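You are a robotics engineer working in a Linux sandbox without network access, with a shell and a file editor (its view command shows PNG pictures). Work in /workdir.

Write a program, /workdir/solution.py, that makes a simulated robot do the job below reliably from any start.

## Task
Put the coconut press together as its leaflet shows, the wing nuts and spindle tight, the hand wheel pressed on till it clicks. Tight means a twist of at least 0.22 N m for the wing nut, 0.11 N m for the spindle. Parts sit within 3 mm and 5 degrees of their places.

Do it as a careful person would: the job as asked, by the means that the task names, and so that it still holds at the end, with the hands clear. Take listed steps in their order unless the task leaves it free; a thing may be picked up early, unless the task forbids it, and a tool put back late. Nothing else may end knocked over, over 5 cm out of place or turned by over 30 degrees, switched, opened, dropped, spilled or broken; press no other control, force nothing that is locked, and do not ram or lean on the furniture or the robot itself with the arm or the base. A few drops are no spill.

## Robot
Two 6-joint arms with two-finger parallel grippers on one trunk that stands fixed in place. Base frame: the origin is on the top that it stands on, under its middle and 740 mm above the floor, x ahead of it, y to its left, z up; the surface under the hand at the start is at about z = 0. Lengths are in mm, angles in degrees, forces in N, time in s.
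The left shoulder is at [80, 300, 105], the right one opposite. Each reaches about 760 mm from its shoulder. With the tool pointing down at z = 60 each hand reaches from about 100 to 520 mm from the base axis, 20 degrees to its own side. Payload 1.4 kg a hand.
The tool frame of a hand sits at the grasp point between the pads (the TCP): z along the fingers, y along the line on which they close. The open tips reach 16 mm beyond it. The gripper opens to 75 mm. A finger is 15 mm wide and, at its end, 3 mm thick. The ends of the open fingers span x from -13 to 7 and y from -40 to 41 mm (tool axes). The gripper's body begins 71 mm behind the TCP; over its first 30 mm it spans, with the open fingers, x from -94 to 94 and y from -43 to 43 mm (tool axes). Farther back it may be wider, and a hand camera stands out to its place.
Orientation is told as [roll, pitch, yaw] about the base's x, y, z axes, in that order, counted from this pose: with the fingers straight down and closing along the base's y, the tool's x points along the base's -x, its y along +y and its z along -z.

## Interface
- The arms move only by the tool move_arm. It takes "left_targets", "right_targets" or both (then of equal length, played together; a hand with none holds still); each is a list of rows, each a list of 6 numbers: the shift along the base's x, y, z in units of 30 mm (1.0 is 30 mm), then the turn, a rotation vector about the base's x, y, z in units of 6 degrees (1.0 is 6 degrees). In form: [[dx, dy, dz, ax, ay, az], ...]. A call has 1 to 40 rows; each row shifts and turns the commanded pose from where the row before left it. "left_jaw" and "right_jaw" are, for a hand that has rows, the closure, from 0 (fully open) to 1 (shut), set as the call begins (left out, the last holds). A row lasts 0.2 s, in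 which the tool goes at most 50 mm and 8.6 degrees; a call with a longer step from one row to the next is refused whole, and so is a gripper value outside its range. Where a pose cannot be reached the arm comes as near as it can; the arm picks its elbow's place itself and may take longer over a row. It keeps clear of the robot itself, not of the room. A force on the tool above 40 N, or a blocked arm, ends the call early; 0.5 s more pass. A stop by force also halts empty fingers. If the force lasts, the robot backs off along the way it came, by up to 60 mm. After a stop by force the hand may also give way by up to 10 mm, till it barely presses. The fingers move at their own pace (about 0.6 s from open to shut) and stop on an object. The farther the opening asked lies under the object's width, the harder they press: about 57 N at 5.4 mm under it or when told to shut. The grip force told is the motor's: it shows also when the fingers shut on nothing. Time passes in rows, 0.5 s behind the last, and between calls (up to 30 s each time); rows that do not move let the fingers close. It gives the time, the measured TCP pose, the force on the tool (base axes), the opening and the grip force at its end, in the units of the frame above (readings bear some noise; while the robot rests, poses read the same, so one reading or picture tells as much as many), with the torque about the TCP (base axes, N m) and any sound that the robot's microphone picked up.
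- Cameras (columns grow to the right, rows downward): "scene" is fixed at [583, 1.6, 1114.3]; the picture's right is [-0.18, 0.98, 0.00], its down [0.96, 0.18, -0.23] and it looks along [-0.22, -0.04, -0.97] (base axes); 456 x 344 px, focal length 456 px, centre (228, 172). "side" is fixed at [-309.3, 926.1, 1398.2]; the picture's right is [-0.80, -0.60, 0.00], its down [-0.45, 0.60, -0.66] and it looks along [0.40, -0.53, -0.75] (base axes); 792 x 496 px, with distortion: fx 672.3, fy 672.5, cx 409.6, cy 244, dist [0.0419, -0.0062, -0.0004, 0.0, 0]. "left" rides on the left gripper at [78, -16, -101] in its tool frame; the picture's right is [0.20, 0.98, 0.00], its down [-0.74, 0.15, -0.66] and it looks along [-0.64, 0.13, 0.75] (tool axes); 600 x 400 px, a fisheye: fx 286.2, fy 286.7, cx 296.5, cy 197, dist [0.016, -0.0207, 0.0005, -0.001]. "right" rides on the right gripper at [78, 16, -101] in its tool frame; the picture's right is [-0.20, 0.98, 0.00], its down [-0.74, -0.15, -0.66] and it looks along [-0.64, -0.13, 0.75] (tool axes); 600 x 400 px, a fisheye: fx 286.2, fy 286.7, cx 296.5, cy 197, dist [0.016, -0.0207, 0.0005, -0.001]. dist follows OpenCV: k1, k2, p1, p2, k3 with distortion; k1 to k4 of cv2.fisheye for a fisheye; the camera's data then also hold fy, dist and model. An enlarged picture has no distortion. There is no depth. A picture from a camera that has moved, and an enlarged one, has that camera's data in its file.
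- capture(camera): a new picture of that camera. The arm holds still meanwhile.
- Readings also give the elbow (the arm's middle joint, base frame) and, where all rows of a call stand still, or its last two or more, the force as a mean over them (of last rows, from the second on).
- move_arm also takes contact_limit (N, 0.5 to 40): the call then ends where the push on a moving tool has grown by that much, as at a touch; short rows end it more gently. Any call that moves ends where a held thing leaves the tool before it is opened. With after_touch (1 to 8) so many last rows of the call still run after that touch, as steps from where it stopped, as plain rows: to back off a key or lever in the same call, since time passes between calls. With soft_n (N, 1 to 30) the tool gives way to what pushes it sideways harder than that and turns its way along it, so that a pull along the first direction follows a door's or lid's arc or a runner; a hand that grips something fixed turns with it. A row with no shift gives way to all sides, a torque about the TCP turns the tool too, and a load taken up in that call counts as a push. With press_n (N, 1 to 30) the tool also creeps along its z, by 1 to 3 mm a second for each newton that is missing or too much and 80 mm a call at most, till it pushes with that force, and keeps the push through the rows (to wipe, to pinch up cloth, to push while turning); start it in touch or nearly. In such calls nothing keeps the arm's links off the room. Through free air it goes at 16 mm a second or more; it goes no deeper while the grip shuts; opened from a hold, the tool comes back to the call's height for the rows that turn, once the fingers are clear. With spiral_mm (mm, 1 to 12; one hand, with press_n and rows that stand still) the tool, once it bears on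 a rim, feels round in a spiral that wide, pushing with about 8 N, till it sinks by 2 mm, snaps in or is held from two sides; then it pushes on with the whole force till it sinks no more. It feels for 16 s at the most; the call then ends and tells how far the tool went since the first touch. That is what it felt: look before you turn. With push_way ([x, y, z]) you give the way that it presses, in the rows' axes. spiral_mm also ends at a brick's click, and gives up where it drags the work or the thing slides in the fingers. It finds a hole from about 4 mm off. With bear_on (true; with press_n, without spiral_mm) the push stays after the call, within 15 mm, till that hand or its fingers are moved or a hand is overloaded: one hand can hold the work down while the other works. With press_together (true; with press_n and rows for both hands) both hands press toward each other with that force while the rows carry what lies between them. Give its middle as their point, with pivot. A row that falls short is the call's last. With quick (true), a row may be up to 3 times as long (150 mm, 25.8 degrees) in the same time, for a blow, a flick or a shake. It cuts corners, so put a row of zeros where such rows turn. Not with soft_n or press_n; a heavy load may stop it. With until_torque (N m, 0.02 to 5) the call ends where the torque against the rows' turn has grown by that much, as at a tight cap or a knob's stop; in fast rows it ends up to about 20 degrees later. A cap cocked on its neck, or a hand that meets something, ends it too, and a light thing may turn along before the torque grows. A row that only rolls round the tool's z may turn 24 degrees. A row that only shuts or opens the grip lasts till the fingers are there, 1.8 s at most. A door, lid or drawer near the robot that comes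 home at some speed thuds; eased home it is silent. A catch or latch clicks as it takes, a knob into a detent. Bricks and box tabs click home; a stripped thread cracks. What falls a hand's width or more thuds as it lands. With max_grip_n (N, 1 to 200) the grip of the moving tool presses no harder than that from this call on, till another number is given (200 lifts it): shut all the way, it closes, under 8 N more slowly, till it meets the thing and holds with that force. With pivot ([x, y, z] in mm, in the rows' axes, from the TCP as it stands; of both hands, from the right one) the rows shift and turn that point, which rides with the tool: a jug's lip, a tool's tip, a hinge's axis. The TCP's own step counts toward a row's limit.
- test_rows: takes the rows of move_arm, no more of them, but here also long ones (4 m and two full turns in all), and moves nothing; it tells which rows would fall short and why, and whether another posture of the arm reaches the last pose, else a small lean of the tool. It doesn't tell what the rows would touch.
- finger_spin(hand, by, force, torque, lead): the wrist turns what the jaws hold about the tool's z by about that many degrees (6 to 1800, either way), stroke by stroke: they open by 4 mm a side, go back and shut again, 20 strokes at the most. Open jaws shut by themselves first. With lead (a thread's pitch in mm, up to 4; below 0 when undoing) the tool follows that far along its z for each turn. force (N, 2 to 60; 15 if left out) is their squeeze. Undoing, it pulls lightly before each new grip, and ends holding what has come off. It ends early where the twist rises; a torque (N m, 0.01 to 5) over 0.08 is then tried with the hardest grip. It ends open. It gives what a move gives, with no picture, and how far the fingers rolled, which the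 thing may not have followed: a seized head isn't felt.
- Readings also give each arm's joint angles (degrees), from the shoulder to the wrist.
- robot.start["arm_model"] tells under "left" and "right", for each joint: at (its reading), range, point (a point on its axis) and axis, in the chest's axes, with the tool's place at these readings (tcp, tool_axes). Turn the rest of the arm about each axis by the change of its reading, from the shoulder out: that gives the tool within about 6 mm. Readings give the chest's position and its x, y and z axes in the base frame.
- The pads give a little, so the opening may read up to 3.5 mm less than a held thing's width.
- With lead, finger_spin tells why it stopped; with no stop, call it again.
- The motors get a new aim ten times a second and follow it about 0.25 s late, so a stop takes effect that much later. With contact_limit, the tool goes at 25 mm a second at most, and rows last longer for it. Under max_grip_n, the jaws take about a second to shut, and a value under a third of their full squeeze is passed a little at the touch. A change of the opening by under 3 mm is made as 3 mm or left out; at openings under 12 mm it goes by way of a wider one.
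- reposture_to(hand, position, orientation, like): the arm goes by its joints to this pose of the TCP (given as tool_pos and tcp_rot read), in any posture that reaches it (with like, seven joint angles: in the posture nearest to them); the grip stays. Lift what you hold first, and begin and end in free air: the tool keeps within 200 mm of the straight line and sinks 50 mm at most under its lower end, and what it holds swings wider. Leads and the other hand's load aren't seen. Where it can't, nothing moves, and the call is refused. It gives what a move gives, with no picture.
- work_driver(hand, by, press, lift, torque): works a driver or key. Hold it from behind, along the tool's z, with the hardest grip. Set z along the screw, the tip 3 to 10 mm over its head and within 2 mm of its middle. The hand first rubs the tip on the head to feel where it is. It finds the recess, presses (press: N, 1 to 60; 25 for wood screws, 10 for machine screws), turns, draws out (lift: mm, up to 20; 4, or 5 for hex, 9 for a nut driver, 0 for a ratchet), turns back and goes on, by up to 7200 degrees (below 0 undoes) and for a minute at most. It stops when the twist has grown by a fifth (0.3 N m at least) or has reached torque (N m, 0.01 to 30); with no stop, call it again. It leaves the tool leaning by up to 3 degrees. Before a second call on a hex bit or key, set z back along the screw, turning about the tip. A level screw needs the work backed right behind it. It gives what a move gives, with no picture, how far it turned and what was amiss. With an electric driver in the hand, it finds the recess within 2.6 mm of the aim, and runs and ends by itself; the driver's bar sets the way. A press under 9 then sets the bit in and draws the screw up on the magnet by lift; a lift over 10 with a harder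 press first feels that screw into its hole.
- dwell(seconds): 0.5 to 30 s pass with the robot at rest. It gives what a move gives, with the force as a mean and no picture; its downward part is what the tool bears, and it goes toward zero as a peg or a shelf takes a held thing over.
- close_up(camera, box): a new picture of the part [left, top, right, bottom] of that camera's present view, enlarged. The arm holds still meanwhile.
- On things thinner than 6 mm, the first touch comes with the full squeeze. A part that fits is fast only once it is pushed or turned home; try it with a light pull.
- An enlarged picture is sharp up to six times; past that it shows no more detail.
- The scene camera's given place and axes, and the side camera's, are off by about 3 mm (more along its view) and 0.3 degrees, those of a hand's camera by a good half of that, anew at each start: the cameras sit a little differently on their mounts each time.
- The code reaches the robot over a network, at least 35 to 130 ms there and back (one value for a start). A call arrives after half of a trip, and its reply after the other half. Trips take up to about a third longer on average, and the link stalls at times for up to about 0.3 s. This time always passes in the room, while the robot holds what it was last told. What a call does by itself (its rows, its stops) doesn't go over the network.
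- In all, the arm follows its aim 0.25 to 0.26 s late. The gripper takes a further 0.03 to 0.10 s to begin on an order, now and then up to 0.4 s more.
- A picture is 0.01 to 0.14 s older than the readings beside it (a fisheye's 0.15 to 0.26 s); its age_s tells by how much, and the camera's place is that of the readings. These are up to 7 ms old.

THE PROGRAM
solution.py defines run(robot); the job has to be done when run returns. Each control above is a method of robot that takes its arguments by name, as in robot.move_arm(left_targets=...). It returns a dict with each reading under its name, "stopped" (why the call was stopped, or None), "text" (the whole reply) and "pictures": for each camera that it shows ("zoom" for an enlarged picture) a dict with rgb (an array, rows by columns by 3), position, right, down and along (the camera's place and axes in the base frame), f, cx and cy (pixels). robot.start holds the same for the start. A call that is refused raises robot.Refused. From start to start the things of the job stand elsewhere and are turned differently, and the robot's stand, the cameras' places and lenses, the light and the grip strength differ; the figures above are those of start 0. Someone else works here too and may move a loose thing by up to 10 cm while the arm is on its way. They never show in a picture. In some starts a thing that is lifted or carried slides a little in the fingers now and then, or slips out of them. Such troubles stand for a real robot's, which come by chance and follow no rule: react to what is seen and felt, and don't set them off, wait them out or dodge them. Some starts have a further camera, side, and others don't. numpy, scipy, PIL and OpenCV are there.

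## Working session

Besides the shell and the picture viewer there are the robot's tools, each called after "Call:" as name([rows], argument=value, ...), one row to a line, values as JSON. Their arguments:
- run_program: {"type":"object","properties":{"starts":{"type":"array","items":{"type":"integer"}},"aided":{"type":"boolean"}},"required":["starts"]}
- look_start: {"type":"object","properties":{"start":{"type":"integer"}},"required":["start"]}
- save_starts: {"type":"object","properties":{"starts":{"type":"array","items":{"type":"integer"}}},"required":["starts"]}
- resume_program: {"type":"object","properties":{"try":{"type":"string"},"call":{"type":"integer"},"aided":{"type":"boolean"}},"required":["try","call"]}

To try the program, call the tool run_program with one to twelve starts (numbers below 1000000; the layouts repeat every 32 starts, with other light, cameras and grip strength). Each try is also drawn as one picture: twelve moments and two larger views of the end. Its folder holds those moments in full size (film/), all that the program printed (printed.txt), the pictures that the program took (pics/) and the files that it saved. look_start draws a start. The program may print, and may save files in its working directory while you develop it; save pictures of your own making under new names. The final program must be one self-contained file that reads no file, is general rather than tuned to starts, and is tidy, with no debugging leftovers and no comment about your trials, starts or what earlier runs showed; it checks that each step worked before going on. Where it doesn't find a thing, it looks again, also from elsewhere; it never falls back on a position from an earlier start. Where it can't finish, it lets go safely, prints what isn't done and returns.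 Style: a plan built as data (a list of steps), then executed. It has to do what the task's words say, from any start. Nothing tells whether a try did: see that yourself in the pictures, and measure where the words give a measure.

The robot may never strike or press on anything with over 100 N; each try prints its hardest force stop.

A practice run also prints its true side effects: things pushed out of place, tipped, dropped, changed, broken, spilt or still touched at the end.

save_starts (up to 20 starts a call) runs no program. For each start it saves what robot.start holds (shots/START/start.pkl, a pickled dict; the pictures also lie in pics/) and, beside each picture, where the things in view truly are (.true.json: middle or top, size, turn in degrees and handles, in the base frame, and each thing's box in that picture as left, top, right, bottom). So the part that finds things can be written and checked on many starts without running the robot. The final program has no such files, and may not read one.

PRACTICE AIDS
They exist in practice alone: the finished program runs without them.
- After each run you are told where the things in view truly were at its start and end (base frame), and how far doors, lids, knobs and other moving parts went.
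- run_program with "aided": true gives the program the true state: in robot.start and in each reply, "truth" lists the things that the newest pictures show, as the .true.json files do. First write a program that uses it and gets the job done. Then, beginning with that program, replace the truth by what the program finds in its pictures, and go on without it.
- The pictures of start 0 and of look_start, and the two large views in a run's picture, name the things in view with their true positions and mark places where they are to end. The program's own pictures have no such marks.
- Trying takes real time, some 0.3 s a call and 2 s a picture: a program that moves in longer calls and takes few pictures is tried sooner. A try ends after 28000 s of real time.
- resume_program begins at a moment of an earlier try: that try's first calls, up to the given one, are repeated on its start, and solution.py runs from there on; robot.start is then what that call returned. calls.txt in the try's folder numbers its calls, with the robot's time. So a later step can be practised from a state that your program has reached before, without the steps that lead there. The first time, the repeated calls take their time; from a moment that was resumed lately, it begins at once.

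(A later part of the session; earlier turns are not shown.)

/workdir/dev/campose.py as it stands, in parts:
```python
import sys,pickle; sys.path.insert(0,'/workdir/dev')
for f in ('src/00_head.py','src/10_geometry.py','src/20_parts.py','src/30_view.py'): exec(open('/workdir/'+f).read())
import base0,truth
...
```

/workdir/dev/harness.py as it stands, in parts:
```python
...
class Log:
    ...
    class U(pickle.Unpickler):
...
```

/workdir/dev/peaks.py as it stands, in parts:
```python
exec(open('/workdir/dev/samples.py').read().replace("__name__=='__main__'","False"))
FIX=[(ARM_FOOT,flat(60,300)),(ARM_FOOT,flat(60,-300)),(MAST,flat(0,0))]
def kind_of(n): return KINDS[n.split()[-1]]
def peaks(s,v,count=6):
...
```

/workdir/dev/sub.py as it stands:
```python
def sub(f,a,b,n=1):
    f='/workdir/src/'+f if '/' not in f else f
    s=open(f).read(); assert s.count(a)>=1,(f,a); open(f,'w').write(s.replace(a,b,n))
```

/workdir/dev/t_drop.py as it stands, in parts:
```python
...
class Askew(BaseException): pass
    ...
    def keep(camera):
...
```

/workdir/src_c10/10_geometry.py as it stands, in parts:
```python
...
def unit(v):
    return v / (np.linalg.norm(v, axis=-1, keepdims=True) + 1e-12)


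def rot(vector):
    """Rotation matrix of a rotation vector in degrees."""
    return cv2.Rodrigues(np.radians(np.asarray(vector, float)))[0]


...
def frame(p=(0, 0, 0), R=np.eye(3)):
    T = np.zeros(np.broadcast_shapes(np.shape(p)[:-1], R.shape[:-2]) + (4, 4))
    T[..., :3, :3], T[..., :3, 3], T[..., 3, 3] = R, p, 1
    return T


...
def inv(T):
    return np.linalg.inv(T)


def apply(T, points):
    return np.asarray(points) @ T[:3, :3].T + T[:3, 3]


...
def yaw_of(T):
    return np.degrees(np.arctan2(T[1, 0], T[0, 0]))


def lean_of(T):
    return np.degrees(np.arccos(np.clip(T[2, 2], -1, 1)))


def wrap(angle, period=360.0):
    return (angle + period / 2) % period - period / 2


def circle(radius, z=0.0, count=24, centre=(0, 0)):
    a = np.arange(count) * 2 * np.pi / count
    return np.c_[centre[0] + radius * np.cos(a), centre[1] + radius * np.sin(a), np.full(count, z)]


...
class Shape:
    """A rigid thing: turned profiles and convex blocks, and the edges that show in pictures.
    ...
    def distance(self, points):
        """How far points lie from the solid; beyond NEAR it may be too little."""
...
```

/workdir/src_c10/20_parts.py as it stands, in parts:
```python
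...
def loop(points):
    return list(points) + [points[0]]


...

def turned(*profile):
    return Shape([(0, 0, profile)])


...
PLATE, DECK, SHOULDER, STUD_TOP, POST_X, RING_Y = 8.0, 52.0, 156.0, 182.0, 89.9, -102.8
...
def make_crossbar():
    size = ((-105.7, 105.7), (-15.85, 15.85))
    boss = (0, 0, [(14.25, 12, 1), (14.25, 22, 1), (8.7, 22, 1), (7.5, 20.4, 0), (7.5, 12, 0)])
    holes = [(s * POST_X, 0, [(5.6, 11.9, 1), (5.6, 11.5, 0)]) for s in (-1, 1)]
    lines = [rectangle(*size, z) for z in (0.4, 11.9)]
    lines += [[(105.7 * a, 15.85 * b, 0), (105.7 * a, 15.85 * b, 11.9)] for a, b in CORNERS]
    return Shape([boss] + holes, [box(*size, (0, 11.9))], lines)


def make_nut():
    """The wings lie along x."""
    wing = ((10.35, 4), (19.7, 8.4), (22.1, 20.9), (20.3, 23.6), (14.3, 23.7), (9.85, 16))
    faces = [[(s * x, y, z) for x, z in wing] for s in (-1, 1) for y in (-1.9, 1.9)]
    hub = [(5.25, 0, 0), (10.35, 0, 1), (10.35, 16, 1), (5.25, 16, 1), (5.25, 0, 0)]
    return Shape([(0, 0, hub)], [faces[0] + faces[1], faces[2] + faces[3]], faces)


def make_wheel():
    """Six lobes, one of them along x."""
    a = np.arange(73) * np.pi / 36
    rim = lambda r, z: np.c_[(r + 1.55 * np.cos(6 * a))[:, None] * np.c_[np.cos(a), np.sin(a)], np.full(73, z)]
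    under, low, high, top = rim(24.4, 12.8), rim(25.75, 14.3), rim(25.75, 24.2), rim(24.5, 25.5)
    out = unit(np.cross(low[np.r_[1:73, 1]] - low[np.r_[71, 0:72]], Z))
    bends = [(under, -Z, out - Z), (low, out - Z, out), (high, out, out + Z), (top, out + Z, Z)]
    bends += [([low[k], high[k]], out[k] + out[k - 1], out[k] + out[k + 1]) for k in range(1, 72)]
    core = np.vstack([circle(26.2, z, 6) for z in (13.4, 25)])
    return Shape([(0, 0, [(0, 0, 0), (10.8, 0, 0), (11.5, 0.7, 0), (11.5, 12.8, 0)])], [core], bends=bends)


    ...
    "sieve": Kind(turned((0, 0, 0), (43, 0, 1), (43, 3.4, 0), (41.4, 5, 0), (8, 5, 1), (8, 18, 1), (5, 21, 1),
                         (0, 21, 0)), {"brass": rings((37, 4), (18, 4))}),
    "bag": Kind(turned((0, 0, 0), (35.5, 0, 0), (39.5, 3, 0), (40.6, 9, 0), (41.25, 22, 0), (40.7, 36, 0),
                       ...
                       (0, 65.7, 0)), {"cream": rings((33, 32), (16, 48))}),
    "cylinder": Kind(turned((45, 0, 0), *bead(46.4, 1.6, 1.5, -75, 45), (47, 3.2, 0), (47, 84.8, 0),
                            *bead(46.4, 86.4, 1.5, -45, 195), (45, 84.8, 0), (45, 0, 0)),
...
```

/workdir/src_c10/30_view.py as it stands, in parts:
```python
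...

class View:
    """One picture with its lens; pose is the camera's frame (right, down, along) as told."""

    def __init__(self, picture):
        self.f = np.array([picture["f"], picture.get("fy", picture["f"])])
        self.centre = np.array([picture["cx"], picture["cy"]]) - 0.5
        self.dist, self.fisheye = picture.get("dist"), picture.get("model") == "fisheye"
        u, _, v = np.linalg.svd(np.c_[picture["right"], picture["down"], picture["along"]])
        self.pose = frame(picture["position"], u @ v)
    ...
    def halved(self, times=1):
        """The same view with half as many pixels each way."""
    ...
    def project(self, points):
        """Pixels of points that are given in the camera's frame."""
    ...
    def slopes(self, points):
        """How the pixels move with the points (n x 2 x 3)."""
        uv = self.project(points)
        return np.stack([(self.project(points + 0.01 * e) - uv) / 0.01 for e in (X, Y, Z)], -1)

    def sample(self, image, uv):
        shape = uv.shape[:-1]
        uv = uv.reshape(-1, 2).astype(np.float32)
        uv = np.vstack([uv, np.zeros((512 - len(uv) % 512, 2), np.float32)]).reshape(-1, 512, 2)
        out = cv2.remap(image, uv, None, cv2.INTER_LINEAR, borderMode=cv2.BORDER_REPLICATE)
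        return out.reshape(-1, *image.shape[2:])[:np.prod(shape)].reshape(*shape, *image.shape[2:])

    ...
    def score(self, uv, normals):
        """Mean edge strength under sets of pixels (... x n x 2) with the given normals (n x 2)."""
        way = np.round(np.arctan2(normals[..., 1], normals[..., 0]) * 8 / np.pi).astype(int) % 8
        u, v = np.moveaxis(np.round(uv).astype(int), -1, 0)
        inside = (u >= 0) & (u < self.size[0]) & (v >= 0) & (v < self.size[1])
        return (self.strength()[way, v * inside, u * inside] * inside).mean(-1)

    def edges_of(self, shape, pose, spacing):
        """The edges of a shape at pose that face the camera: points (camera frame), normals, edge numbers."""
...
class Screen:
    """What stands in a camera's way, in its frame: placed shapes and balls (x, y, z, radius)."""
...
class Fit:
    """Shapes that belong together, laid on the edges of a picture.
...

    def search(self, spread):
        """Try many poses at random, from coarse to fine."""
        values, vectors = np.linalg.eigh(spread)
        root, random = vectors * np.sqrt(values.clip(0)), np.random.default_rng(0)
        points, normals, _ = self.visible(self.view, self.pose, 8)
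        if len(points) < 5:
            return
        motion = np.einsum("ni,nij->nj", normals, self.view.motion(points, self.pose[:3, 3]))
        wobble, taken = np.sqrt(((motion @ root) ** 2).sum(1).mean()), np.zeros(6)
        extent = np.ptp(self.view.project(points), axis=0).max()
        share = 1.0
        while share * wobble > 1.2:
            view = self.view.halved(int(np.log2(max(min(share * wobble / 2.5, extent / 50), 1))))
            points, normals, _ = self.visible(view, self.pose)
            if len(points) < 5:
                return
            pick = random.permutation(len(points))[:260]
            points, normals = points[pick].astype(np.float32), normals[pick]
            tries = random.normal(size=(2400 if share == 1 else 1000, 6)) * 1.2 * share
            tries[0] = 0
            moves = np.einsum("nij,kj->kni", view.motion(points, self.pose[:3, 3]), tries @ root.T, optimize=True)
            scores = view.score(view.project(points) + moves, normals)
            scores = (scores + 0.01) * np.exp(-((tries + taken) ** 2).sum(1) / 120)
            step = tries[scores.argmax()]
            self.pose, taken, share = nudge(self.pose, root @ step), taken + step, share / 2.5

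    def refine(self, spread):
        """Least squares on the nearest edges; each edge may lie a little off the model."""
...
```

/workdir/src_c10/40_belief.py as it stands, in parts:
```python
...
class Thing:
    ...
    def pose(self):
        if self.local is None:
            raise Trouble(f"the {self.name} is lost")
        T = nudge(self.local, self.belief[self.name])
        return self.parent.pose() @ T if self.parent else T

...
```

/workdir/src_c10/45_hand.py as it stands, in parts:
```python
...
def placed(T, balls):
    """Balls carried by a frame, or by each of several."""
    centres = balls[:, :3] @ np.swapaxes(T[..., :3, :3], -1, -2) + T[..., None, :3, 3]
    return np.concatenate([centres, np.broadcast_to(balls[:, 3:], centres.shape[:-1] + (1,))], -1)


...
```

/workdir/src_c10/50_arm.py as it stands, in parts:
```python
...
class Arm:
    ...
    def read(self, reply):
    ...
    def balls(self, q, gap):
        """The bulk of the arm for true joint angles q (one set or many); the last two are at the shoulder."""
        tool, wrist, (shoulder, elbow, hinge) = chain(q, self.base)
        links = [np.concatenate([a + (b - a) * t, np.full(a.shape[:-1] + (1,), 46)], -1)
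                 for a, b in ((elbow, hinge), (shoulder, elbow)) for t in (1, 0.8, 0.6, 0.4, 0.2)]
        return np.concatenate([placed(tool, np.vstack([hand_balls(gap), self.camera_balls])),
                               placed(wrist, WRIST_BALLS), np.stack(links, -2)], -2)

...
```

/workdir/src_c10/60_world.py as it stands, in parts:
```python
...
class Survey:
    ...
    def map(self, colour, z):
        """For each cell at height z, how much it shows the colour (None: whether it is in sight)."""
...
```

```bash
cd /workdir; cat dev/sub.py; python3 - <<'E'
exec(open('/workdir/dev/sub.py').read())
f='src/20_parts.py'
sub(f,'''def turned(*profile):
    return Shape([(0, 0, profile)])
''','''def turned(*profile, lines=()):
    return Shape([(0, 0, profile)], lines=lines)


def beneath(radius, x=0.0):
    """The edge of a hole or a hub in a part's underside."""
    return loop(circle(radius, centre=(x, 0)))
''')
sub(f,'''    return Shape([boss] + holes,''','''    lines += [beneath(7.5), beneath(5.6, POST_X), beneath(5.6, -POST_X)]
    return Shape([boss] + holes,''')
sub(f,"[faces[0] + faces[1], faces[2] + faces[3]], faces)","[faces[0] + faces[1], faces[2] + faces[3]], faces + [beneath(5.6)])")
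sub(f,'''    return Shape([(0, 0, [(0, 0, 0), (10.8, 0, 0), (11.5, 0.7, 0), (11.5, 12.8, 0)])], [core], bends=bends)''',
'''    hub = (0, 0, [(0, 0, 0), (10.8, 0, 0), (11.5, 0.7, 0), (11.5, 12.8, 0)])
    return Shape([hub], [core], [beneath(10.7), beneath(5.5)], bends)''')
sub(f,"(0, 21, 0)), {","(0, 21, 0), lines=[beneath(4.5)]), {")
f='src/30_view.py'
sub(f,'''    def search(self, spread):''','''    def guess(self, attitudes, shares, reach):
        """Poses for the attitudes, from the best match to the worst.

        Each is tried within reach of the present place, and at some shares of the present distance.
        """
        shape, found = self.members[0][0], []
        middle = apply(self.pose, shape.centre)
        view = self.view.halved(int(np.log2(max(shape.radius * self.view.f[0] / np.linalg.norm(middle) / 17, 1))))
        per_pixel, half = np.linalg.pinv(view.slopes(middle)), int(reach * view.f[0] / np.linalg.norm(middle))
        strength = np.pad(view.strength(), ((0, 0), (half, half), (half, half)))
        windows = np.lib.stride_tricks.sliding_window_view(strength, (2 * half + 1,) * 2, axis=(1, 2))
        for R in attitudes:
            points, normals, _ = view.edges_of(shape, frame(middle - R @ shape.centre, R), 2.5)
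            u, v = view.project(points - np.multiply.outer(1 - shares, [middle])).clip(0, view.size - 1).round().T
            scores = windows[octant(normals)[:, None], v.astype(int), u.astype(int)].sum(0) / (len(points) + 40)
            k, down, right = np.unravel_index(scores.argmax(), scores.shape)
            to = middle + per_pixel @ [right - half, down - half]
            R = rot(np.degrees(np.cross(unit(middle), unit(to)))) @ R
            found.append((scores.max(), frame(shares[k] * to - R @ shape.centre, R)))
        return [pose for _, pose in sorted(found, key=lambda entry: -entry[0])]

    def search(self, spread):''')
sub(f,'''        way = np.round(np.arctan2(normals[..., 1], normals[..., 0]) * 8 / np.pi).astype(int) % 8
''','')
sub(f,"self.strength()[way, v * inside","self.strength()[octant(normals), v * inside")
sub(f,'''class View:''','''def octant(normals):
    """Which of eight directions, over half a turn, each normal has."""
    return np.round(np.arctan2(normals[..., 1], normals[..., 0]) * 8 / np.pi).astype(int) % 8


class View:''')
E
cat > dev/fall.py <<'E'
exec(open('/workdir/dev/peaks.py').read().replace("__name__=='__main__'","False"))
def attitudes(kind):
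    return [rot(Z*h)@rot(Y*l)@rot(Z*t) for l in range(0,181,15) for h in np.linspace(0,360,int(24*np.sin(np.radians(l)))+1,endpoint=False) for t in np.arange(0,360/kind.fold if kind.fold else 1,15)]
def sights(s):
    out=[]
    for v in s['views']:
        back=inv(v['pose']); balls=placed(back,v['balls']); balls=balls[np.linalg.norm(balls[:,:3],axis=1)>1.5*balls[:,3]]; balls[:,3]=1.2*balls[:,3]+1
        shapes=FIX+[(kind_of(n).shape,T) for n,T in v['things'].items()]
        out.append((View(v['zoom'] or v['whole']),v['pose'],Screen([(a,back@T) for a,T in shapes],balls),v))
    return out
def err(s,T):
    kind=kind_of(s['part']); c=apply(T,kind.shape.centre); l=lean_of(T); t=s['truth']['tilt']
    if s['part']=='cylinder': l,t=min(l,180-l),min(t,180-t)
    return np.linalg.norm(c-s['truth']['centre']),abs(l-t)
if __name__=='__main__':
  for k in map(int,sys.argv[1:]):
    s=sample(k); kind=kind_of(s['part']); shape=kind.shape; row=[]; t0=time.time()
    for view,eye,screen,v in sights(s)[:4]:
        back=inv(eye); p=v['aim']; hand=v['camera'] in('left','right')
        fit=Fit(view,[(shape,frame())],back@frame(p-shape.centre),screen)
        G=fit.guess([back[:3,:3]@R for R in attitudes(kind)],np.array([.86,.93,1,1.07]) if hand else np.array([1.]),0.4*shape.radius+18)
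        c=apply(back,np.array(s['truth']['centre'],float))
        good=[i for i,g in enumerate(G) if np.linalg.norm(np.cross(apply(g,shape.centre),unit(c)))<.15*shape.radius+4 and err(s,eye@g)[1]<14]
        row.append('%s:%s'%(v['camera'][:2],good[0] if good else '-'))
    print(k,s['part'].split()[-1][:5],int(s['truth']['tilt']),*row,'%.0fs'%(time.time()-t0),end=' | ',flush=True)
E
export OMP_NUM_THREADS=1; (python3 dev/fall.py $(seq 0 2 73) > /tmp/a.txt 2>&1 &) ; python3 dev/fall.py $(seq 1 2 73) > /tmp/b.txt 2>&1; sleep 20; cat /tmp/a.txt; echo; cat /tmp/b.txt
```

```text
def sub(f,a,b,n=1):
    f='/workdir/src/'+f if '/' not in f else f
    s=open(f).read(); assert s.count(a)>=1,(f,a); open(f,'w').write(s.replace(a,b,n))
0 cross 168 sc:6 si:22 ri:4 ri:4 9s | 2 spind 81 sc:- si:2 ri:0 ri:0 1s | 4 beake 15 sc:0 si:0 ri:2 ri:2 1s | 6 wheel 38 sc:1 si:11 ri:2 ri:0 3s | 8 nut 0 sc:6 si:- le:2 le:2 9s | 10 cross 4 sc:0 si:1487 ri:33 ri:55 9s | 12 cylin 90 sc:0 si:0 le:28 le:27 1s | 14 beake 0 sc:33 si:0 ri:4 ri:9 1s | 16 wheel 0 sc:2 si:16 ri:1 ri:0 3s | 18 nut 0 sc:3 si:620 ri:0 ri:2 8s | 20 cross 0 sc:23 si:3 le:24 le:2 9s | 22 bag 13 sc:17 si:26 ri:27 le:19 1s | 24 sieve 156 sc:1 si:3 le:0 le:0 1s | 26 spind 82 sc:0 si:5 ri:1 ri:6 1s | 28 nut 90 sc:0 si:6 ri:2 ri:0 9s | 30 pisto 7 sc:7 si:10 ri:15 ri:18 1s | 32 bag 0 sc:7 si:8 le:37 le:37 1s | 34 wheel 180 sc:13 si:2 ri:15 ri:20 3s | 36 nut 0 sc:3 si:0 ri:1 ri:1 9s | 38 cross 3 sc:42 si:62 ri:2 ri:2 10s | 40 wheel 180 sc:- si:8 ri:21 ri:33 3s | 42 nut 90 sc:0 si:0 ri:0 ri:0 8s | 44 pisto 0 sc:8 si:13 le:14 le:25 1s | 46 bag 20 sc:30 si:- le:24 le:10 1s | 48 nut 89 sc:2 si:288 ri:14 ri:3 9s | 50 cross 90 sc:10 si:9 ri:0 ri:3 10s | 52 cylin 70 sc:0 si:2 le:4 le:0 1s | 54 cylin 90 sc:1 si:1 le:0 le:0 1s | 56 spind 81 sc:5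 si:25 ri:2 ri:0 1s | 58 nut 0 sc:7 si:0 ri:3 ri:8 9s | 60 pisto 44 sc:1 si:8 ri:22 ri:18 1s | 62 pan 38 sc:11 si:4 24s | 64 spind 81 sc:5 si:14 le:1 ri:1 1s | 66 nut 90 sc:3 si:4 ri:0 ri:0 10s | 68 pisto 0 sc:6 si:6 le:17 le:14 1s | 70 sieve 10 sc:41 si:10 le:14 le:15 1s | 72 wheel 90 sc:0 si:21 ri:0 ri:0 4s | 
1 wheel 180 sc:13 si:- ri:21 ri:21 3s | 3 nut 0 sc:11 si:- ri:1 ri:1 8s | 5 sieve 15 sc:15 si:26 ri:13 le:11 1s | 7 spind 82 sc:8 si:1 ri:1 ri:0 1s | 9 nut 180 sc:3 si:- le:0 le:0 9s | 11 pisto 0 sc:2 si:0 le:9 le:13 1s | 13 bag 22 sc:23 si:134 le:17 le:37 1s | 15 pan 27 sc:0 si:2 le:0 le:1 47s | 17 spind 137 sc:58 si:3 ri:6 ri:21 1s | 19 nut 90 sc:0 si:0 ri:0 ri:0 9s | 21 cylin 0 sc:0 si:0 le:0 le:0 1s | 23 sieve 44 sc:3 si:8 le:4 le:6 1s | 25 wheel 0 sc:1 si:12 ri:0 ri:0 3s | 27 nut 0 sc:1 si:0 ri:- ri:0 9s | 29 cross 11 sc:44 si:14 ri:1 ri:4 10s | 31 cylin 27 sc:0 si:2 ri:0 ri:0 1s | 33 pisto 11 sc:17 si:- ri:14 ri:15 1s | 35 spind 81 sc:8 si:12 ri:5 ri:11 1s | 37 nut 0 sc:1 si:0 ri:5 ri:2 8s | 39 beake 0 sc:3 si:0 ri:3 ri:4 1s | 41 nut 0 sc:46 si:2 ri:1 ri:1 9s | 43 cross 0 sc:0 si:199 ri:30 ri:44 9s | 45 cylin 16 sc:1 si:1 le:3 le:2 1s | 47 wheel 180 sc:14 si:0 ri:31 ri:10 3s | 49 nut 0 sc:0 si:- ri:1 ri:5 8s | 51 pisto 149 sc:0 si:- le:0 le:3 1s | 53 bag 6 sc:31 si:4 le:39 le:43 1s | 55 wheel 180 sc:9 si:- ri:37 ri:39 3s | 57 nut 90 sc:0 si:1 ri:0 ri:0 8s | 59 cross 160 sc:2 si:1049 ri:2 ri:1 9s | 61 beake 84 sc:0 si:0 ri:0 ri:0 1s | 63 wheel 0 sc:3 si:14 ri:0 ri:1 3s | 65 nut 90 sc:1 si:3 le:0 le:3 9s | 67 cross 22 sc:11 si:2 ri:1 ri:3 10s | 69 bag 91 sc:37 si:0 le:0 le:2 1s | 71 nut 90 sc:0 si:0 ri:0 ri:0 8s | 73 spind 141 sc:0 si:1 le:0 le:0 1s | 
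```

```bash
cd /workdir; cat > dev/fall2.py <<'E'
exec(open('/workdir/dev/fall.py').read().replace("__name__=='__main__'","False"))
def worth(fit): return fit.count*(fit.match-0.45)*np.linalg.norm(fit.pose[:3,3])/fit.view.f[0]
def trial(shape,T,spread,sight):
    view,eye,screen=sight[:3]; turn=np.kron(np.eye(2),eye[:3,:3])
    local=turn.T@(spread+np.diag(np.square([1.2,1.2,1.2,.5,.5,.5])))@turn
    mid=frame(shape.centre); fit=Fit(view,[(shape,inv(mid))],inv(eye)@T@mid,screen)
    fit.search(local); fit.refine(local)
    return eye@fit.pose@inv(mid),turn@inv(inv(local)+fit.H+0*np.eye(6))@turn.T,fit
def solve(s,S,N=40,K=4):
    kind=kind_of(s['part']); shape=kind.shape; cands=[]
    for sight in S:
        view,eye,screen,v=sight
        if v['camera'] not in('left','right') and len(S)>2: continue
        back=inv(eye); p=v['aim']
        fit=Fit(view,[(shape,frame())],back@frame(p-shape.centre),screen)
        G=fit.guess([back[:3,:3]@R for R in attitudes(kind)],np.array([.86,.93,1,1.07]) if len(S)>2 else np.ones(1),0.4*shape.radius+18)
        ray=unit(p-eye[:3,3]); spread=np.diag(np.square([.03*shape.radius]*3+[6]*3)); spread[:3,:3]+=np.outer(ray,ray)*12**2
        R=sorted((trial(shape,eye@g,spread,sight) for g in G[:N]),key=lambda e:-worth(e[2])); keep=[]
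        for T,P,fit in R:
            if len(keep)<K and all(np.linalg.norm(T[:3,2]-U[:3,2])>.2 or (kind.fold and abs(wrap(yaw_of(inv(U)@T),360/kind.fold))>10) for U,_ in keep):
                P=P+np.diag(np.square([.5,.5,.5,1.5,1.5,1.5])); P[:3,:3]+=np.outer(ray,ray)*5**2; keep.append((T,P))
        cands+=keep
    out=[]
    for T,P in cands:
        fits=[]
        for sight in S[::-1]:
            T2,P2,fit=trial(shape,T,P,sight); fits.append(fit)
            if fit.match>.5 and fit.count>25: T,P=T2,P2
        out.append((sum(map(worth,fits)),T,fits))
    return sorted(out,key=lambda e:-e[0])
if __name__=='__main__':
  for k in map(int,sys.argv[1:]):
    s=sample(k); t0=time.time(); out=solve(s,sights(s)[:4]); w,T,fits=out[0]; e=err(s,T)
    bad=[x[0] for x in out if err(s,x[1])[1]>10 or err(s,x[1])[0]>8]; good=[x[0] for x in out if not(err(s,x[1])[1]>10 or err(s,x[1])[0]>8)]
    print(k,s['part'].split()[-1][:5],int(s['truth']['tilt']),'e %.0f %.0f'%e,'w %.0f/%.0f'%(max(good,default=-99),max(bad,default=-99)),'m',*['%d'%(100*f.match) for f in fits],'%.0fs'%(time.time()-t0),'' if e[0]<5 and e[1]<5 else 'XX',end=' | ',flush=True)
E
export OMP_NUM_THREADS=1; (python3 dev/fall2.py $(seq 0 2 73) > /tmp/a.txt 2>&1 &) ; python3 dev/fall2.py $(seq 1 2 73) > /tmp/b.txt 2>&1; sleep 20; cat /tmp/a.txt; echo; cat /tmp/b.txt
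```

```text
0 cross sc:0/0.32/50 si:0/0.35/41 ri:0/0.34/38 | 1 wheel sc:0/0.50/5 si:- ri:0/0.42/11
2 spind sc:- si:- ri:0/0.26/16 | 3 nut sc:0/0.15/4 si:- ri:0/0.15/1
4 beake sc:0/0.58/6 si:2/0.22/17 ri:0/0.61/8 | 5 sieve sc:0/0.60/0 si:0/0.19/10 ri:0/0.53/6
6 wheel sc:0/0.67/3 si:0/0.51/10 ri:0/0.66/1 | 7 spind sc:2/0.23/2 si:- ri:0/0.24/9
8 nut sc:0/0.22/3 si:- le:0/0.15/2 | 9 nut sc:0/0.25/5 si:- le:0/0.19/1
10 cross sc:0/0.26/74 si:0/0.18/38 ri:0/0.19/79 | 11 pisto sc:0/0.36/4 si:0/0.39/8 le:0/0.44/6
12 cylin sc:0/0.13/42 si:1/0.13/45 le:0/0.33/43 | 13 bag sc:0/0.29/14 si:0/0.42/8 le:0/0.37/22
14 beake sc:- si:0/0.55/11 ri:0/0.40/9 | 15 pan sc:0/0.49/4 si:0/0.62/18 le:0/0.47/6
16 wheel sc:0/0.40/9 si:0/0.58/10 ri:0/0.58/3 | 17 spind sc:- si:0/0.44/1 ri:0/0.33/3
18 nut sc:0/0.13/3 si:0/0.13/9 ri:2/0.09/6 | 19 nut sc:0/0.18/5 si:1/0.11/4 ri:-
20 cross sc:0/0.18/58 si:0/0.35/50 le:0/0.30/57 | 21 cylin sc:0/0.47/10 si:0/0.42/15 le:0/0.28/30
22 bag sc:0/0.33/6 si:0/0.31/10 ri:0/0.32/11 | 23 sieve sc:0/0.41/15 si:0/0.47/16 le:0/0.48/20
24 sieve sc:0/0.57/1 si:0/0.57/5 le:0/0.55/5 | 25 wheel sc:0/0.50/5 si:0/0.28/7 ri:0/0.52/1
26 spind sc:0/0.35/8 si:0/0.38/6 ri:0/0.29/17 | 27 nut sc:0/0.17/5 si:1/0.15/6 ri:0/0.09/5
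28 nut sc:0/0.28/8 si:0/0.35/6 ri:0/0.20/8 | 29 cross sc:0/0.34/52 si:0/0.38/46 ri:0/0.18/84
30 pisto sc:0/0.66/7 si:0/0.56/10 ri:0/0.65/11 | 31 cylin sc:0/0.34/35 si:0/0.44/34 ri:0/0.20/49
32 bag sc:0/0.36/7 si:0/0.27/22 le:0/0.38/5 | 33 pisto sc:0/0.59/3 si:- ri:0/0.61/6
34 wheel sc:0/0.49/1 si:0/0.42/5 ri:1/0.33/12 | 35 spind sc:0/0.34/15 si:0/0.32/1 ri:1/0.29/15
36 nut sc:0/0.25/2 si:0/0.26/3 ri:0/0.24/1 | 37 nut sc:1/0.17/4 si:1/0.16/4 ri:1/0.12/3
38 cross sc:0/0.34/53 si:0/0.39/45 ri:0/0.35/56 | 39 beake sc:0/0.29/6 si:0/0.26/11 ri:0/0.30/10
40 wheel sc:- si:0/0.35/10 ri:0/0.57/6 | 41 nut sc:- si:0/0.19/12 ri:0/0.34/0
42 nut sc:0/0.16/1 si:0/0.24/2 ri:0/0.15/6 | 43 cross sc:0/0.21/53 si:0/0.18/61 ri:0/0.23/34
44 pisto sc:0/0.53/19 si:0/0.56/13 le:0/0.55/18 | 45 cylin sc:0/0.31/27 si:0/0.50/29 le:0/0.40/33
46 bag sc:0/0.47/15 si:5/0.03/37 le:0/0.53/10 | 47 wheel sc:0/0.45/8 si:- ri:0/0.42/5
48 nut sc:0/0.33/12 si:- ri:0/0.19/12 | 49 nut sc:0/0.22/4 si:- ri:1/0.05/13
50 cross sc:0/0.24/50 si:0/0.19/47 ri:0/0.16/19 | 51 pisto sc:- si:5/0.00/21 le:0/0.45/8
52 cylin sc:- si:- le:1/0.30/35 | 53 bag sc:0/0.33/5 si:0/0.23/15 le:0/0.31/6
54 cylin sc:1/0.14/48 si:2/0.14/46 le:0/0.32/38 | 55 wheel sc:0/0.46/7 si:0/0.14/21 ri:0/0.46/7
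56 spind sc:0/0.31/9 si:0/0.23/29 ri:0/0.23/13 | 57 nut sc:0/0.37/9 si:0/0.27/4 ri:0/0.16/6
58 nut sc:1/0.20/3 si:0/0.28/11 ri:1/0.11/9 | 59 cross sc:0/0.33/38 si:0/0.06/13 ri:0/0.34/30
60 pisto sc:0/0.48/25 si:- ri:0/0.50/25 | 61 beake sc:0/0.39/12 si:0/0.40/12 ri:0/0.21/11
62 pan sc:2/0.16/46 si:2/0.09/43 | 63 wheel sc:0/0.61/9 si:0/0.56/9 ri:0/0.62/10
64 spind sc:0/0.36/9 si:0/0.30/9 le:0/0.29/13 | 65 nut sc:0/0.18/6 si:0/0.16/11 le:0/0.07/11
66 nut sc:0/0.35/3 si:0/0.34/5 ri:0/0.12/2 | 67 cross sc:0/0.34/61 si:0/0.33/49 ri:0/0.24/47
68 pisto sc:0/0.42/7 si:0/0.42/2 le:0/0.42/3 | 69 bag sc:0/0.39/21 si:0/0.58/8 le:0/0.50/14
70 sieve sc:0/0.15/28 si:0/0.29/11 le:0/0.28/12 | 71 nut sc:0/0.36/4 si:0/0.44/4 ri:0/0.16/8
72 wheel sc:0/0.13/2 si:5/0.05/16 ri:- | 73 spind sc:0/0.26/16 si:0/0.25/12 le:0/0.23/0
0 cross 168 e 5 1 w 429/310 m 97 98 97 89 10s XX | 2 spind 81 e 6 1 w 42/29 m 66 58 88 0 4s XX | 4 beake 15 e 3 0 w 284/49 m 91 88 98 95 4s  | 6 wheel 38 e 3 1 w 94/40 m 99 99 85 88 5s  | 8 nut 0 e 3 3 w 83/80 m 92 97 0 97 8s  | 10 cross 4 e 2 0 w 514/413 m 100 99 73 93 7s  | 12 cylin 90 e 20 38 w -99/43 m 71 66 69 34 4s XX | 14 beake 0 e 3 0 w 218/96 m 85 87 93 100 5s  | 16 wheel 0 e 4 1 w 109/76 m 100 99 99 100 5s  | 18 nut 0 e 4 1 w 115/74 m 94 97 99 99 8s  | 20 cross 0 e 4 0 w 555/484 m 96 99 99 100 8s  | 22 bag 13 e 3 0 w 178/159 m 75 82 86 91 4s  | 24 sieve 156 e 7 1 w 227/167 m 99 100 88 91 4s XX | 26 spind 82 e 6 1 w 101/27 m 71 76 87 86 4s XX | 28 nut 90 e 6 1 w 120/97 m 87 87 86 98 8s XX | 30 pisto 7 e 7 1 w 372/266 m 98 98 88 98 4s XX | 32 bag 0 e 22 175 w 128/139 m 100 96 97 100 4s XX | 34 wheel 180 e 13 180 w 97/109 m 100 100 97 92 5s XX | 36 nut 0 e 38 0 w 118/120 m 98 98 98 99 7s XX | 38 cross 3 e 2 0 w 550/459 m 96 97 98 98 9s  | 40 wheel 180 e 2 1 w 75/73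 m 72 63 79 0 4s  | 42 nut 90 e 1 0 w 132/6 m 94 93 95 97 7s  | 44 pisto 0 e 2 0 w 374/282 m 98 97 83 98 4s  | 46 bag 20 e 2 0 w 140/140 m 72 85 0 91 4s  | 48 nut 89 e 8 0 w 56/64 m 97 95 9 95 7s XX | 50 cross 90 e 8 0 w 272/342 m 98 99 95 99 8s XX | 52 cylin 70 e 6 1 w 241/75 m 94 93 0 100 4s XX | 54 cylin 90 e 4 0 w 334/-99 m 94 98 95 89 4s  | 56 spind 81 e 3 2 w 87/19 m 76 75 75 85 4s  | 58 nut 0 e 4 0 w 134/77 m 98 94 97 97 7s  | 60 pisto 44 e 4 0 w 248/205 m 82 85 0 80 4s  | 62 pan 38 e 3 0 w 331/294 m 90 89 24s  | 64 spind 81 e 16 0 w -99/33 m 68 67 40 53 3s XX | 66 nut 90 e 2 1 w 103/58 m 98 93 62 88 7s  | 68 pisto 0 e 1 0 w 341/234 m 97 96 96 92 4s  | 70 sieve 10 e 1 0 w 201/169 m 99 99 98 100 3s  | 72 wheel 90 e 4 0 w 81/2 m 90 84 45 94 4s  | 
0 cross sc:0/0.32/50 si:0/0.35/41 ri:0/0.34/38 | 1 wheel sc:0/0.50/5 si:- ri:0/0.42/11
2 spind sc:- si:- ri:0/0.26/16 | 3 nut sc:0/0.15/4 si:- ri:0/0.15/1
4 beake sc:0/0.58/6 si:2/0.22/17 ri:0/0.61/8 | 5 sieve sc:0/0.60/0 si:0/0.19/10 ri:0/0.53/6
6 wheel sc:0/0.67/3 si:0/0.51/10 ri:0/0.66/1 | 7 spind sc:2/0.23/2 si:- ri:0/0.24/9
8 nut sc:0/0.22/3 si:- le:0/0.15/2 | 9 nut sc:0/0.25/5 si:- le:0/0.19/1
10 cross sc:0/0.26/74 si:0/0.18/38 ri:0/0.19/79 | 11 pisto sc:0/0.36/4 si:0/0.39/8 le:0/0.44/6
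12 cylin sc:0/0.13/42 si:1/0.13/45 le:0/0.33/43 | 13 bag sc:0/0.29/14 si:0/0.42/8 le:0/0.37/22
14 beake sc:- si:0/0.55/11 ri:0/0.40/9 | 15 pan sc:0/0.49/4 si:0/0.62/18 le:0/0.47/6
16 wheel sc:0/0.40/9 si:0/0.58/10 ri:0/0.58/3 | 17 spind sc:- si:0/0.44/1 ri:0/0.33/3
18 nut sc:0/0.13/3 si:0/0.13/9 ri:2/0.09/6 | 19 nut sc:0/0.18/5 si:1/0.11/4 ri:-
20 cross sc:0/0.18/58 si:0/0.35/50 le:0/0.30/57 | 21 cylin sc:0/0.47/10 si:0/0.42/15 le:0/0.28/30
22 bag sc:0/0.33/6 si:0/0.31/10 ri:0/0.32/11 | 23 sieve sc:0/0.41/15 si:0/0.47/16 le:0/0.48/20
24 sieve sc:0/0.57/1 si:0/0.57/5 le:0/0.55/5 | 25 wheel sc:0/0.50/5 si:0/0.28/7 ri:0/0.52/1
26 spind sc:0/0.35/8 si:0/0.38/6 ri:0/0.29/17 | 27 nut sc:0/0.17/5 si:1/0.15/6 ri:0/0.09/5
28 nut sc:0/0.28/8 si:0/0.35/6 ri:0/0.20/8 | 29 cross sc:0/0.34/52 si:0/0.38/46 ri:0/0.18/84
30 pisto sc:0/0.66/7 si:0/0.56/10 ri:0/0.65/11 | 31 cylin sc:0/0.34/35 si:0/0.44/34 ri:0/0.20/49
32 bag sc:0/0.36/7 si:0/0.27/22 le:0/0.38/5 | 33 pisto sc:0/0.59/3 si:- ri:0/0.61/6
34 wheel sc:0/0.49/1 si:0/0.42/5 ri:1/0.33/12 | 35 spind sc:0/0.34/15 si:0/0.32/1 ri:1/0.29/15
36 nut sc:0/0.25/2 si:0/0.26/3 ri:0/0.24/1 | 37 nut sc:1/0.17/4 si:1/0.16/4 ri:1/0.12/3
38 cross sc:0/0.34/53 si:0/0.39/45 ri:0/0.35/56 | 39 beake sc:0/0.29/6 si:0/0.26/11 ri:0/0.30/10
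40 wheel sc:- si:0/0.35/10 ri:0/0.57/6 | 41 nut sc:- si:0/0.19/12 ri:0/0.34/0
42 nut sc:0/0.16/1 si:0/0.24/2 ri:0/0.15/6 | 43 cross sc:0/0.21/53 si:0/0.18/61 ri:0/0.23/34
44 pisto sc:0/0.53/19 si:0/0.56/13 le:0/0.55/18 | 45 cylin sc:0/0.31/27 si:0/0.50/29 le:0/0.40/33
46 bag sc:0/0.47/15 si:5/0.03/37 le:0/0.53/10 | 47 wheel sc:0/0.45/8 si:- ri:0/0.42/5
48 nut sc:0/0.33/12 si:- ri:0/0.19/12 | 49 nut sc:0/0.22/4 si:- ri:1/0.05/13
50 cross sc:0/0.24/50 si:0/0.19/47 ri:0/0.16/19 | 51 pisto sc:- si:5/0.00/21 le:0/0.45/8
52 cylin sc:- si:- le:1/0.30/35 | 53 bag sc:0/0.33/5 si:0/0.23/15 le:0/0.31/6
54 cylin sc:1/0.14/48 si:2/0.14/46 le:0/0.32/38 | 55 wheel sc:0/0.46/7 si:0/0.14/21 ri:0/0.46/7
56 spind sc:0/0.31/9 si:0/0.23/29 ri:0/0.23/13 | 57 nut sc:0/0.37/9 si:0/0.27/4 ri:0/0.16/6
58 nut sc:1/0.20/3 si:0/0.28/11 ri:1/0.11/9 | 59 cross sc:0/0.33/38 si:0/0.06/13 ri:0/0.34/30
60 pisto sc:0/0.48/25 si:- ri:0/0.50/25 | 61 beake sc:0/0.39/12 si:0/0.40/12 ri:0/0.21/11
62 pan sc:2/0.16/46 si:2/0.09/43 | 63 wheel sc:0/0.61/9 si:0/0.56/9 ri:0/0.62/10
64 spind sc:0/0.36/9 si:0/0.30/9 le:0/0.29/13 | 65 nut sc:0/0.18/6 si:0/0.16/11 le:0/0.07/11
66 nut sc:0/0.35/3 si:0/0.34/5 ri:0/0.12/2 | 67 cross sc:0/0.34/61 si:0/0.33/49 ri:0/0.24/47
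68 pisto sc:0/0.42/7 si:0/0.42/2 le:0/0.42/3 | 69 bag sc:0/0.39/21 si:0/0.58/8 le:0/0.50/14
70 sieve sc:0/0.15/28 si:0/0.29/11 le:0/0.28/12 | 71 nut sc:0/0.36/4 si:0/0.44/4 ri:0/0.16/8
72 wheel sc:0/0.13/2 si:5/0.05/16 ri:- | 73 spind sc:0/0.26/16 si:0/0.25/12 le:0/0.23/0
1 wheel 180 e 6 3 w 79/74 m 74 74 0 79 5s XX | 3 nut 0 e 5 0 w 83/55 m 97 96 0 97 7s XX | 5 sieve 15 e 3 1 w 180/153 m 99 99 100 97 4s  | 7 spind 82 e 3 0 w 83/28 m 78 88 94 66 3s  | 9 nut 180 e 3 1 w 82/52 m 83 96 0 92 7s  | 11 pisto 0 e 3 0 w 346/195 m 99 97 95 98 4s  | 13 bag 22 e 2 0 w 195/166 m 80 82 90 94 4s  | 15 pan 27 e 4 0 w 781/646 m 83 83 87 86 28s  | 17 spind 137 e 7 8 w 11/10 m 55 60 38 0 4s XX | 19 nut 90 e 3 0 w 126/57 m 98 98 99 98 7s  | 21 cylin 0 e 7 0 w 301/262 m 88 87 82 89 4s XX | 23 sieve 44 e 4 0 w 236/221 m 99 98 98 99 4s  | 25 wheel 0 e 6 0 w 93/47 m 100 98 99 91 4s XX | 27 nut 0 e 6 1 w 131/88 m 98 99 98 99 7s XX | 29 cross 11 e 7 0 w 559/509 m 97 99 99 86 9s XX | 31 cylin 27 e 7 0 w 376/79 m 98 96 96 95 4s XX | 33 pisto 11 e 2 0 w 249/164 m 99 98 0 93 4s  | 35 spind 81 e 1 1 w 72/15 m 63 56 77 76 3s  | 37 nut 0 e 1 0 w 130/73 m 97 96 99 97 7s  | 39 beake 0 e 1 0 w 303/88 m 86 90 97 97 4s  | 41 nut 0 e 1 1 w 71/24 m 88 96 90 0 7s  | 43 cross 0 e 1 0 w 581/177 m 97 98 89 97 7s  | 45 cylin 16 e 3 0 w 398/169 m 97 97 93 88 4s  | 47 wheel 180 e 15 179 w 52/64 m 100 95 0 100 4s XX | 49 nut 0 e 9 1 w -99/87 m 97 97 0 98 7s XX | 51 pisto 149 e 7 2 w 157/59 m 98 99 0 90 4s XX | 53 bag 6 e 6 0 w 164/148 m 84 85 86 91 4s XX | 55 wheel 180 e 13 179 w -99/103 m 94 90 81 100 4s XX | 57 nut 90 e 4 0 w 117/29 m 97 97 94 98 7s  | 59 cross 160 e 5 0 w 439/352 m 99 99 0 99 7s  | 61 beake 84 e 2 1 w 240/-4 m 94 93 96 90 4s  | 63 wheel 0 e 2 1 w 112/44 m 100 100 96 100 4s  | 65 nut 90 e 2 0 w 140/7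 m 98 99 97 98 6s  | 67 cross 22 e 2 0 w 630/520 m 93 98 99 98 8s  | 69 bag 91 e 1 0 w 195/92 m 98 94 95 87 4s  | 71 nut 90 e 2 0 w 132/52 m 97 91 96 92 7s  | 73 spind 141 e 2 0 w 115/43 m 80 75 81 94 3s  | 
```

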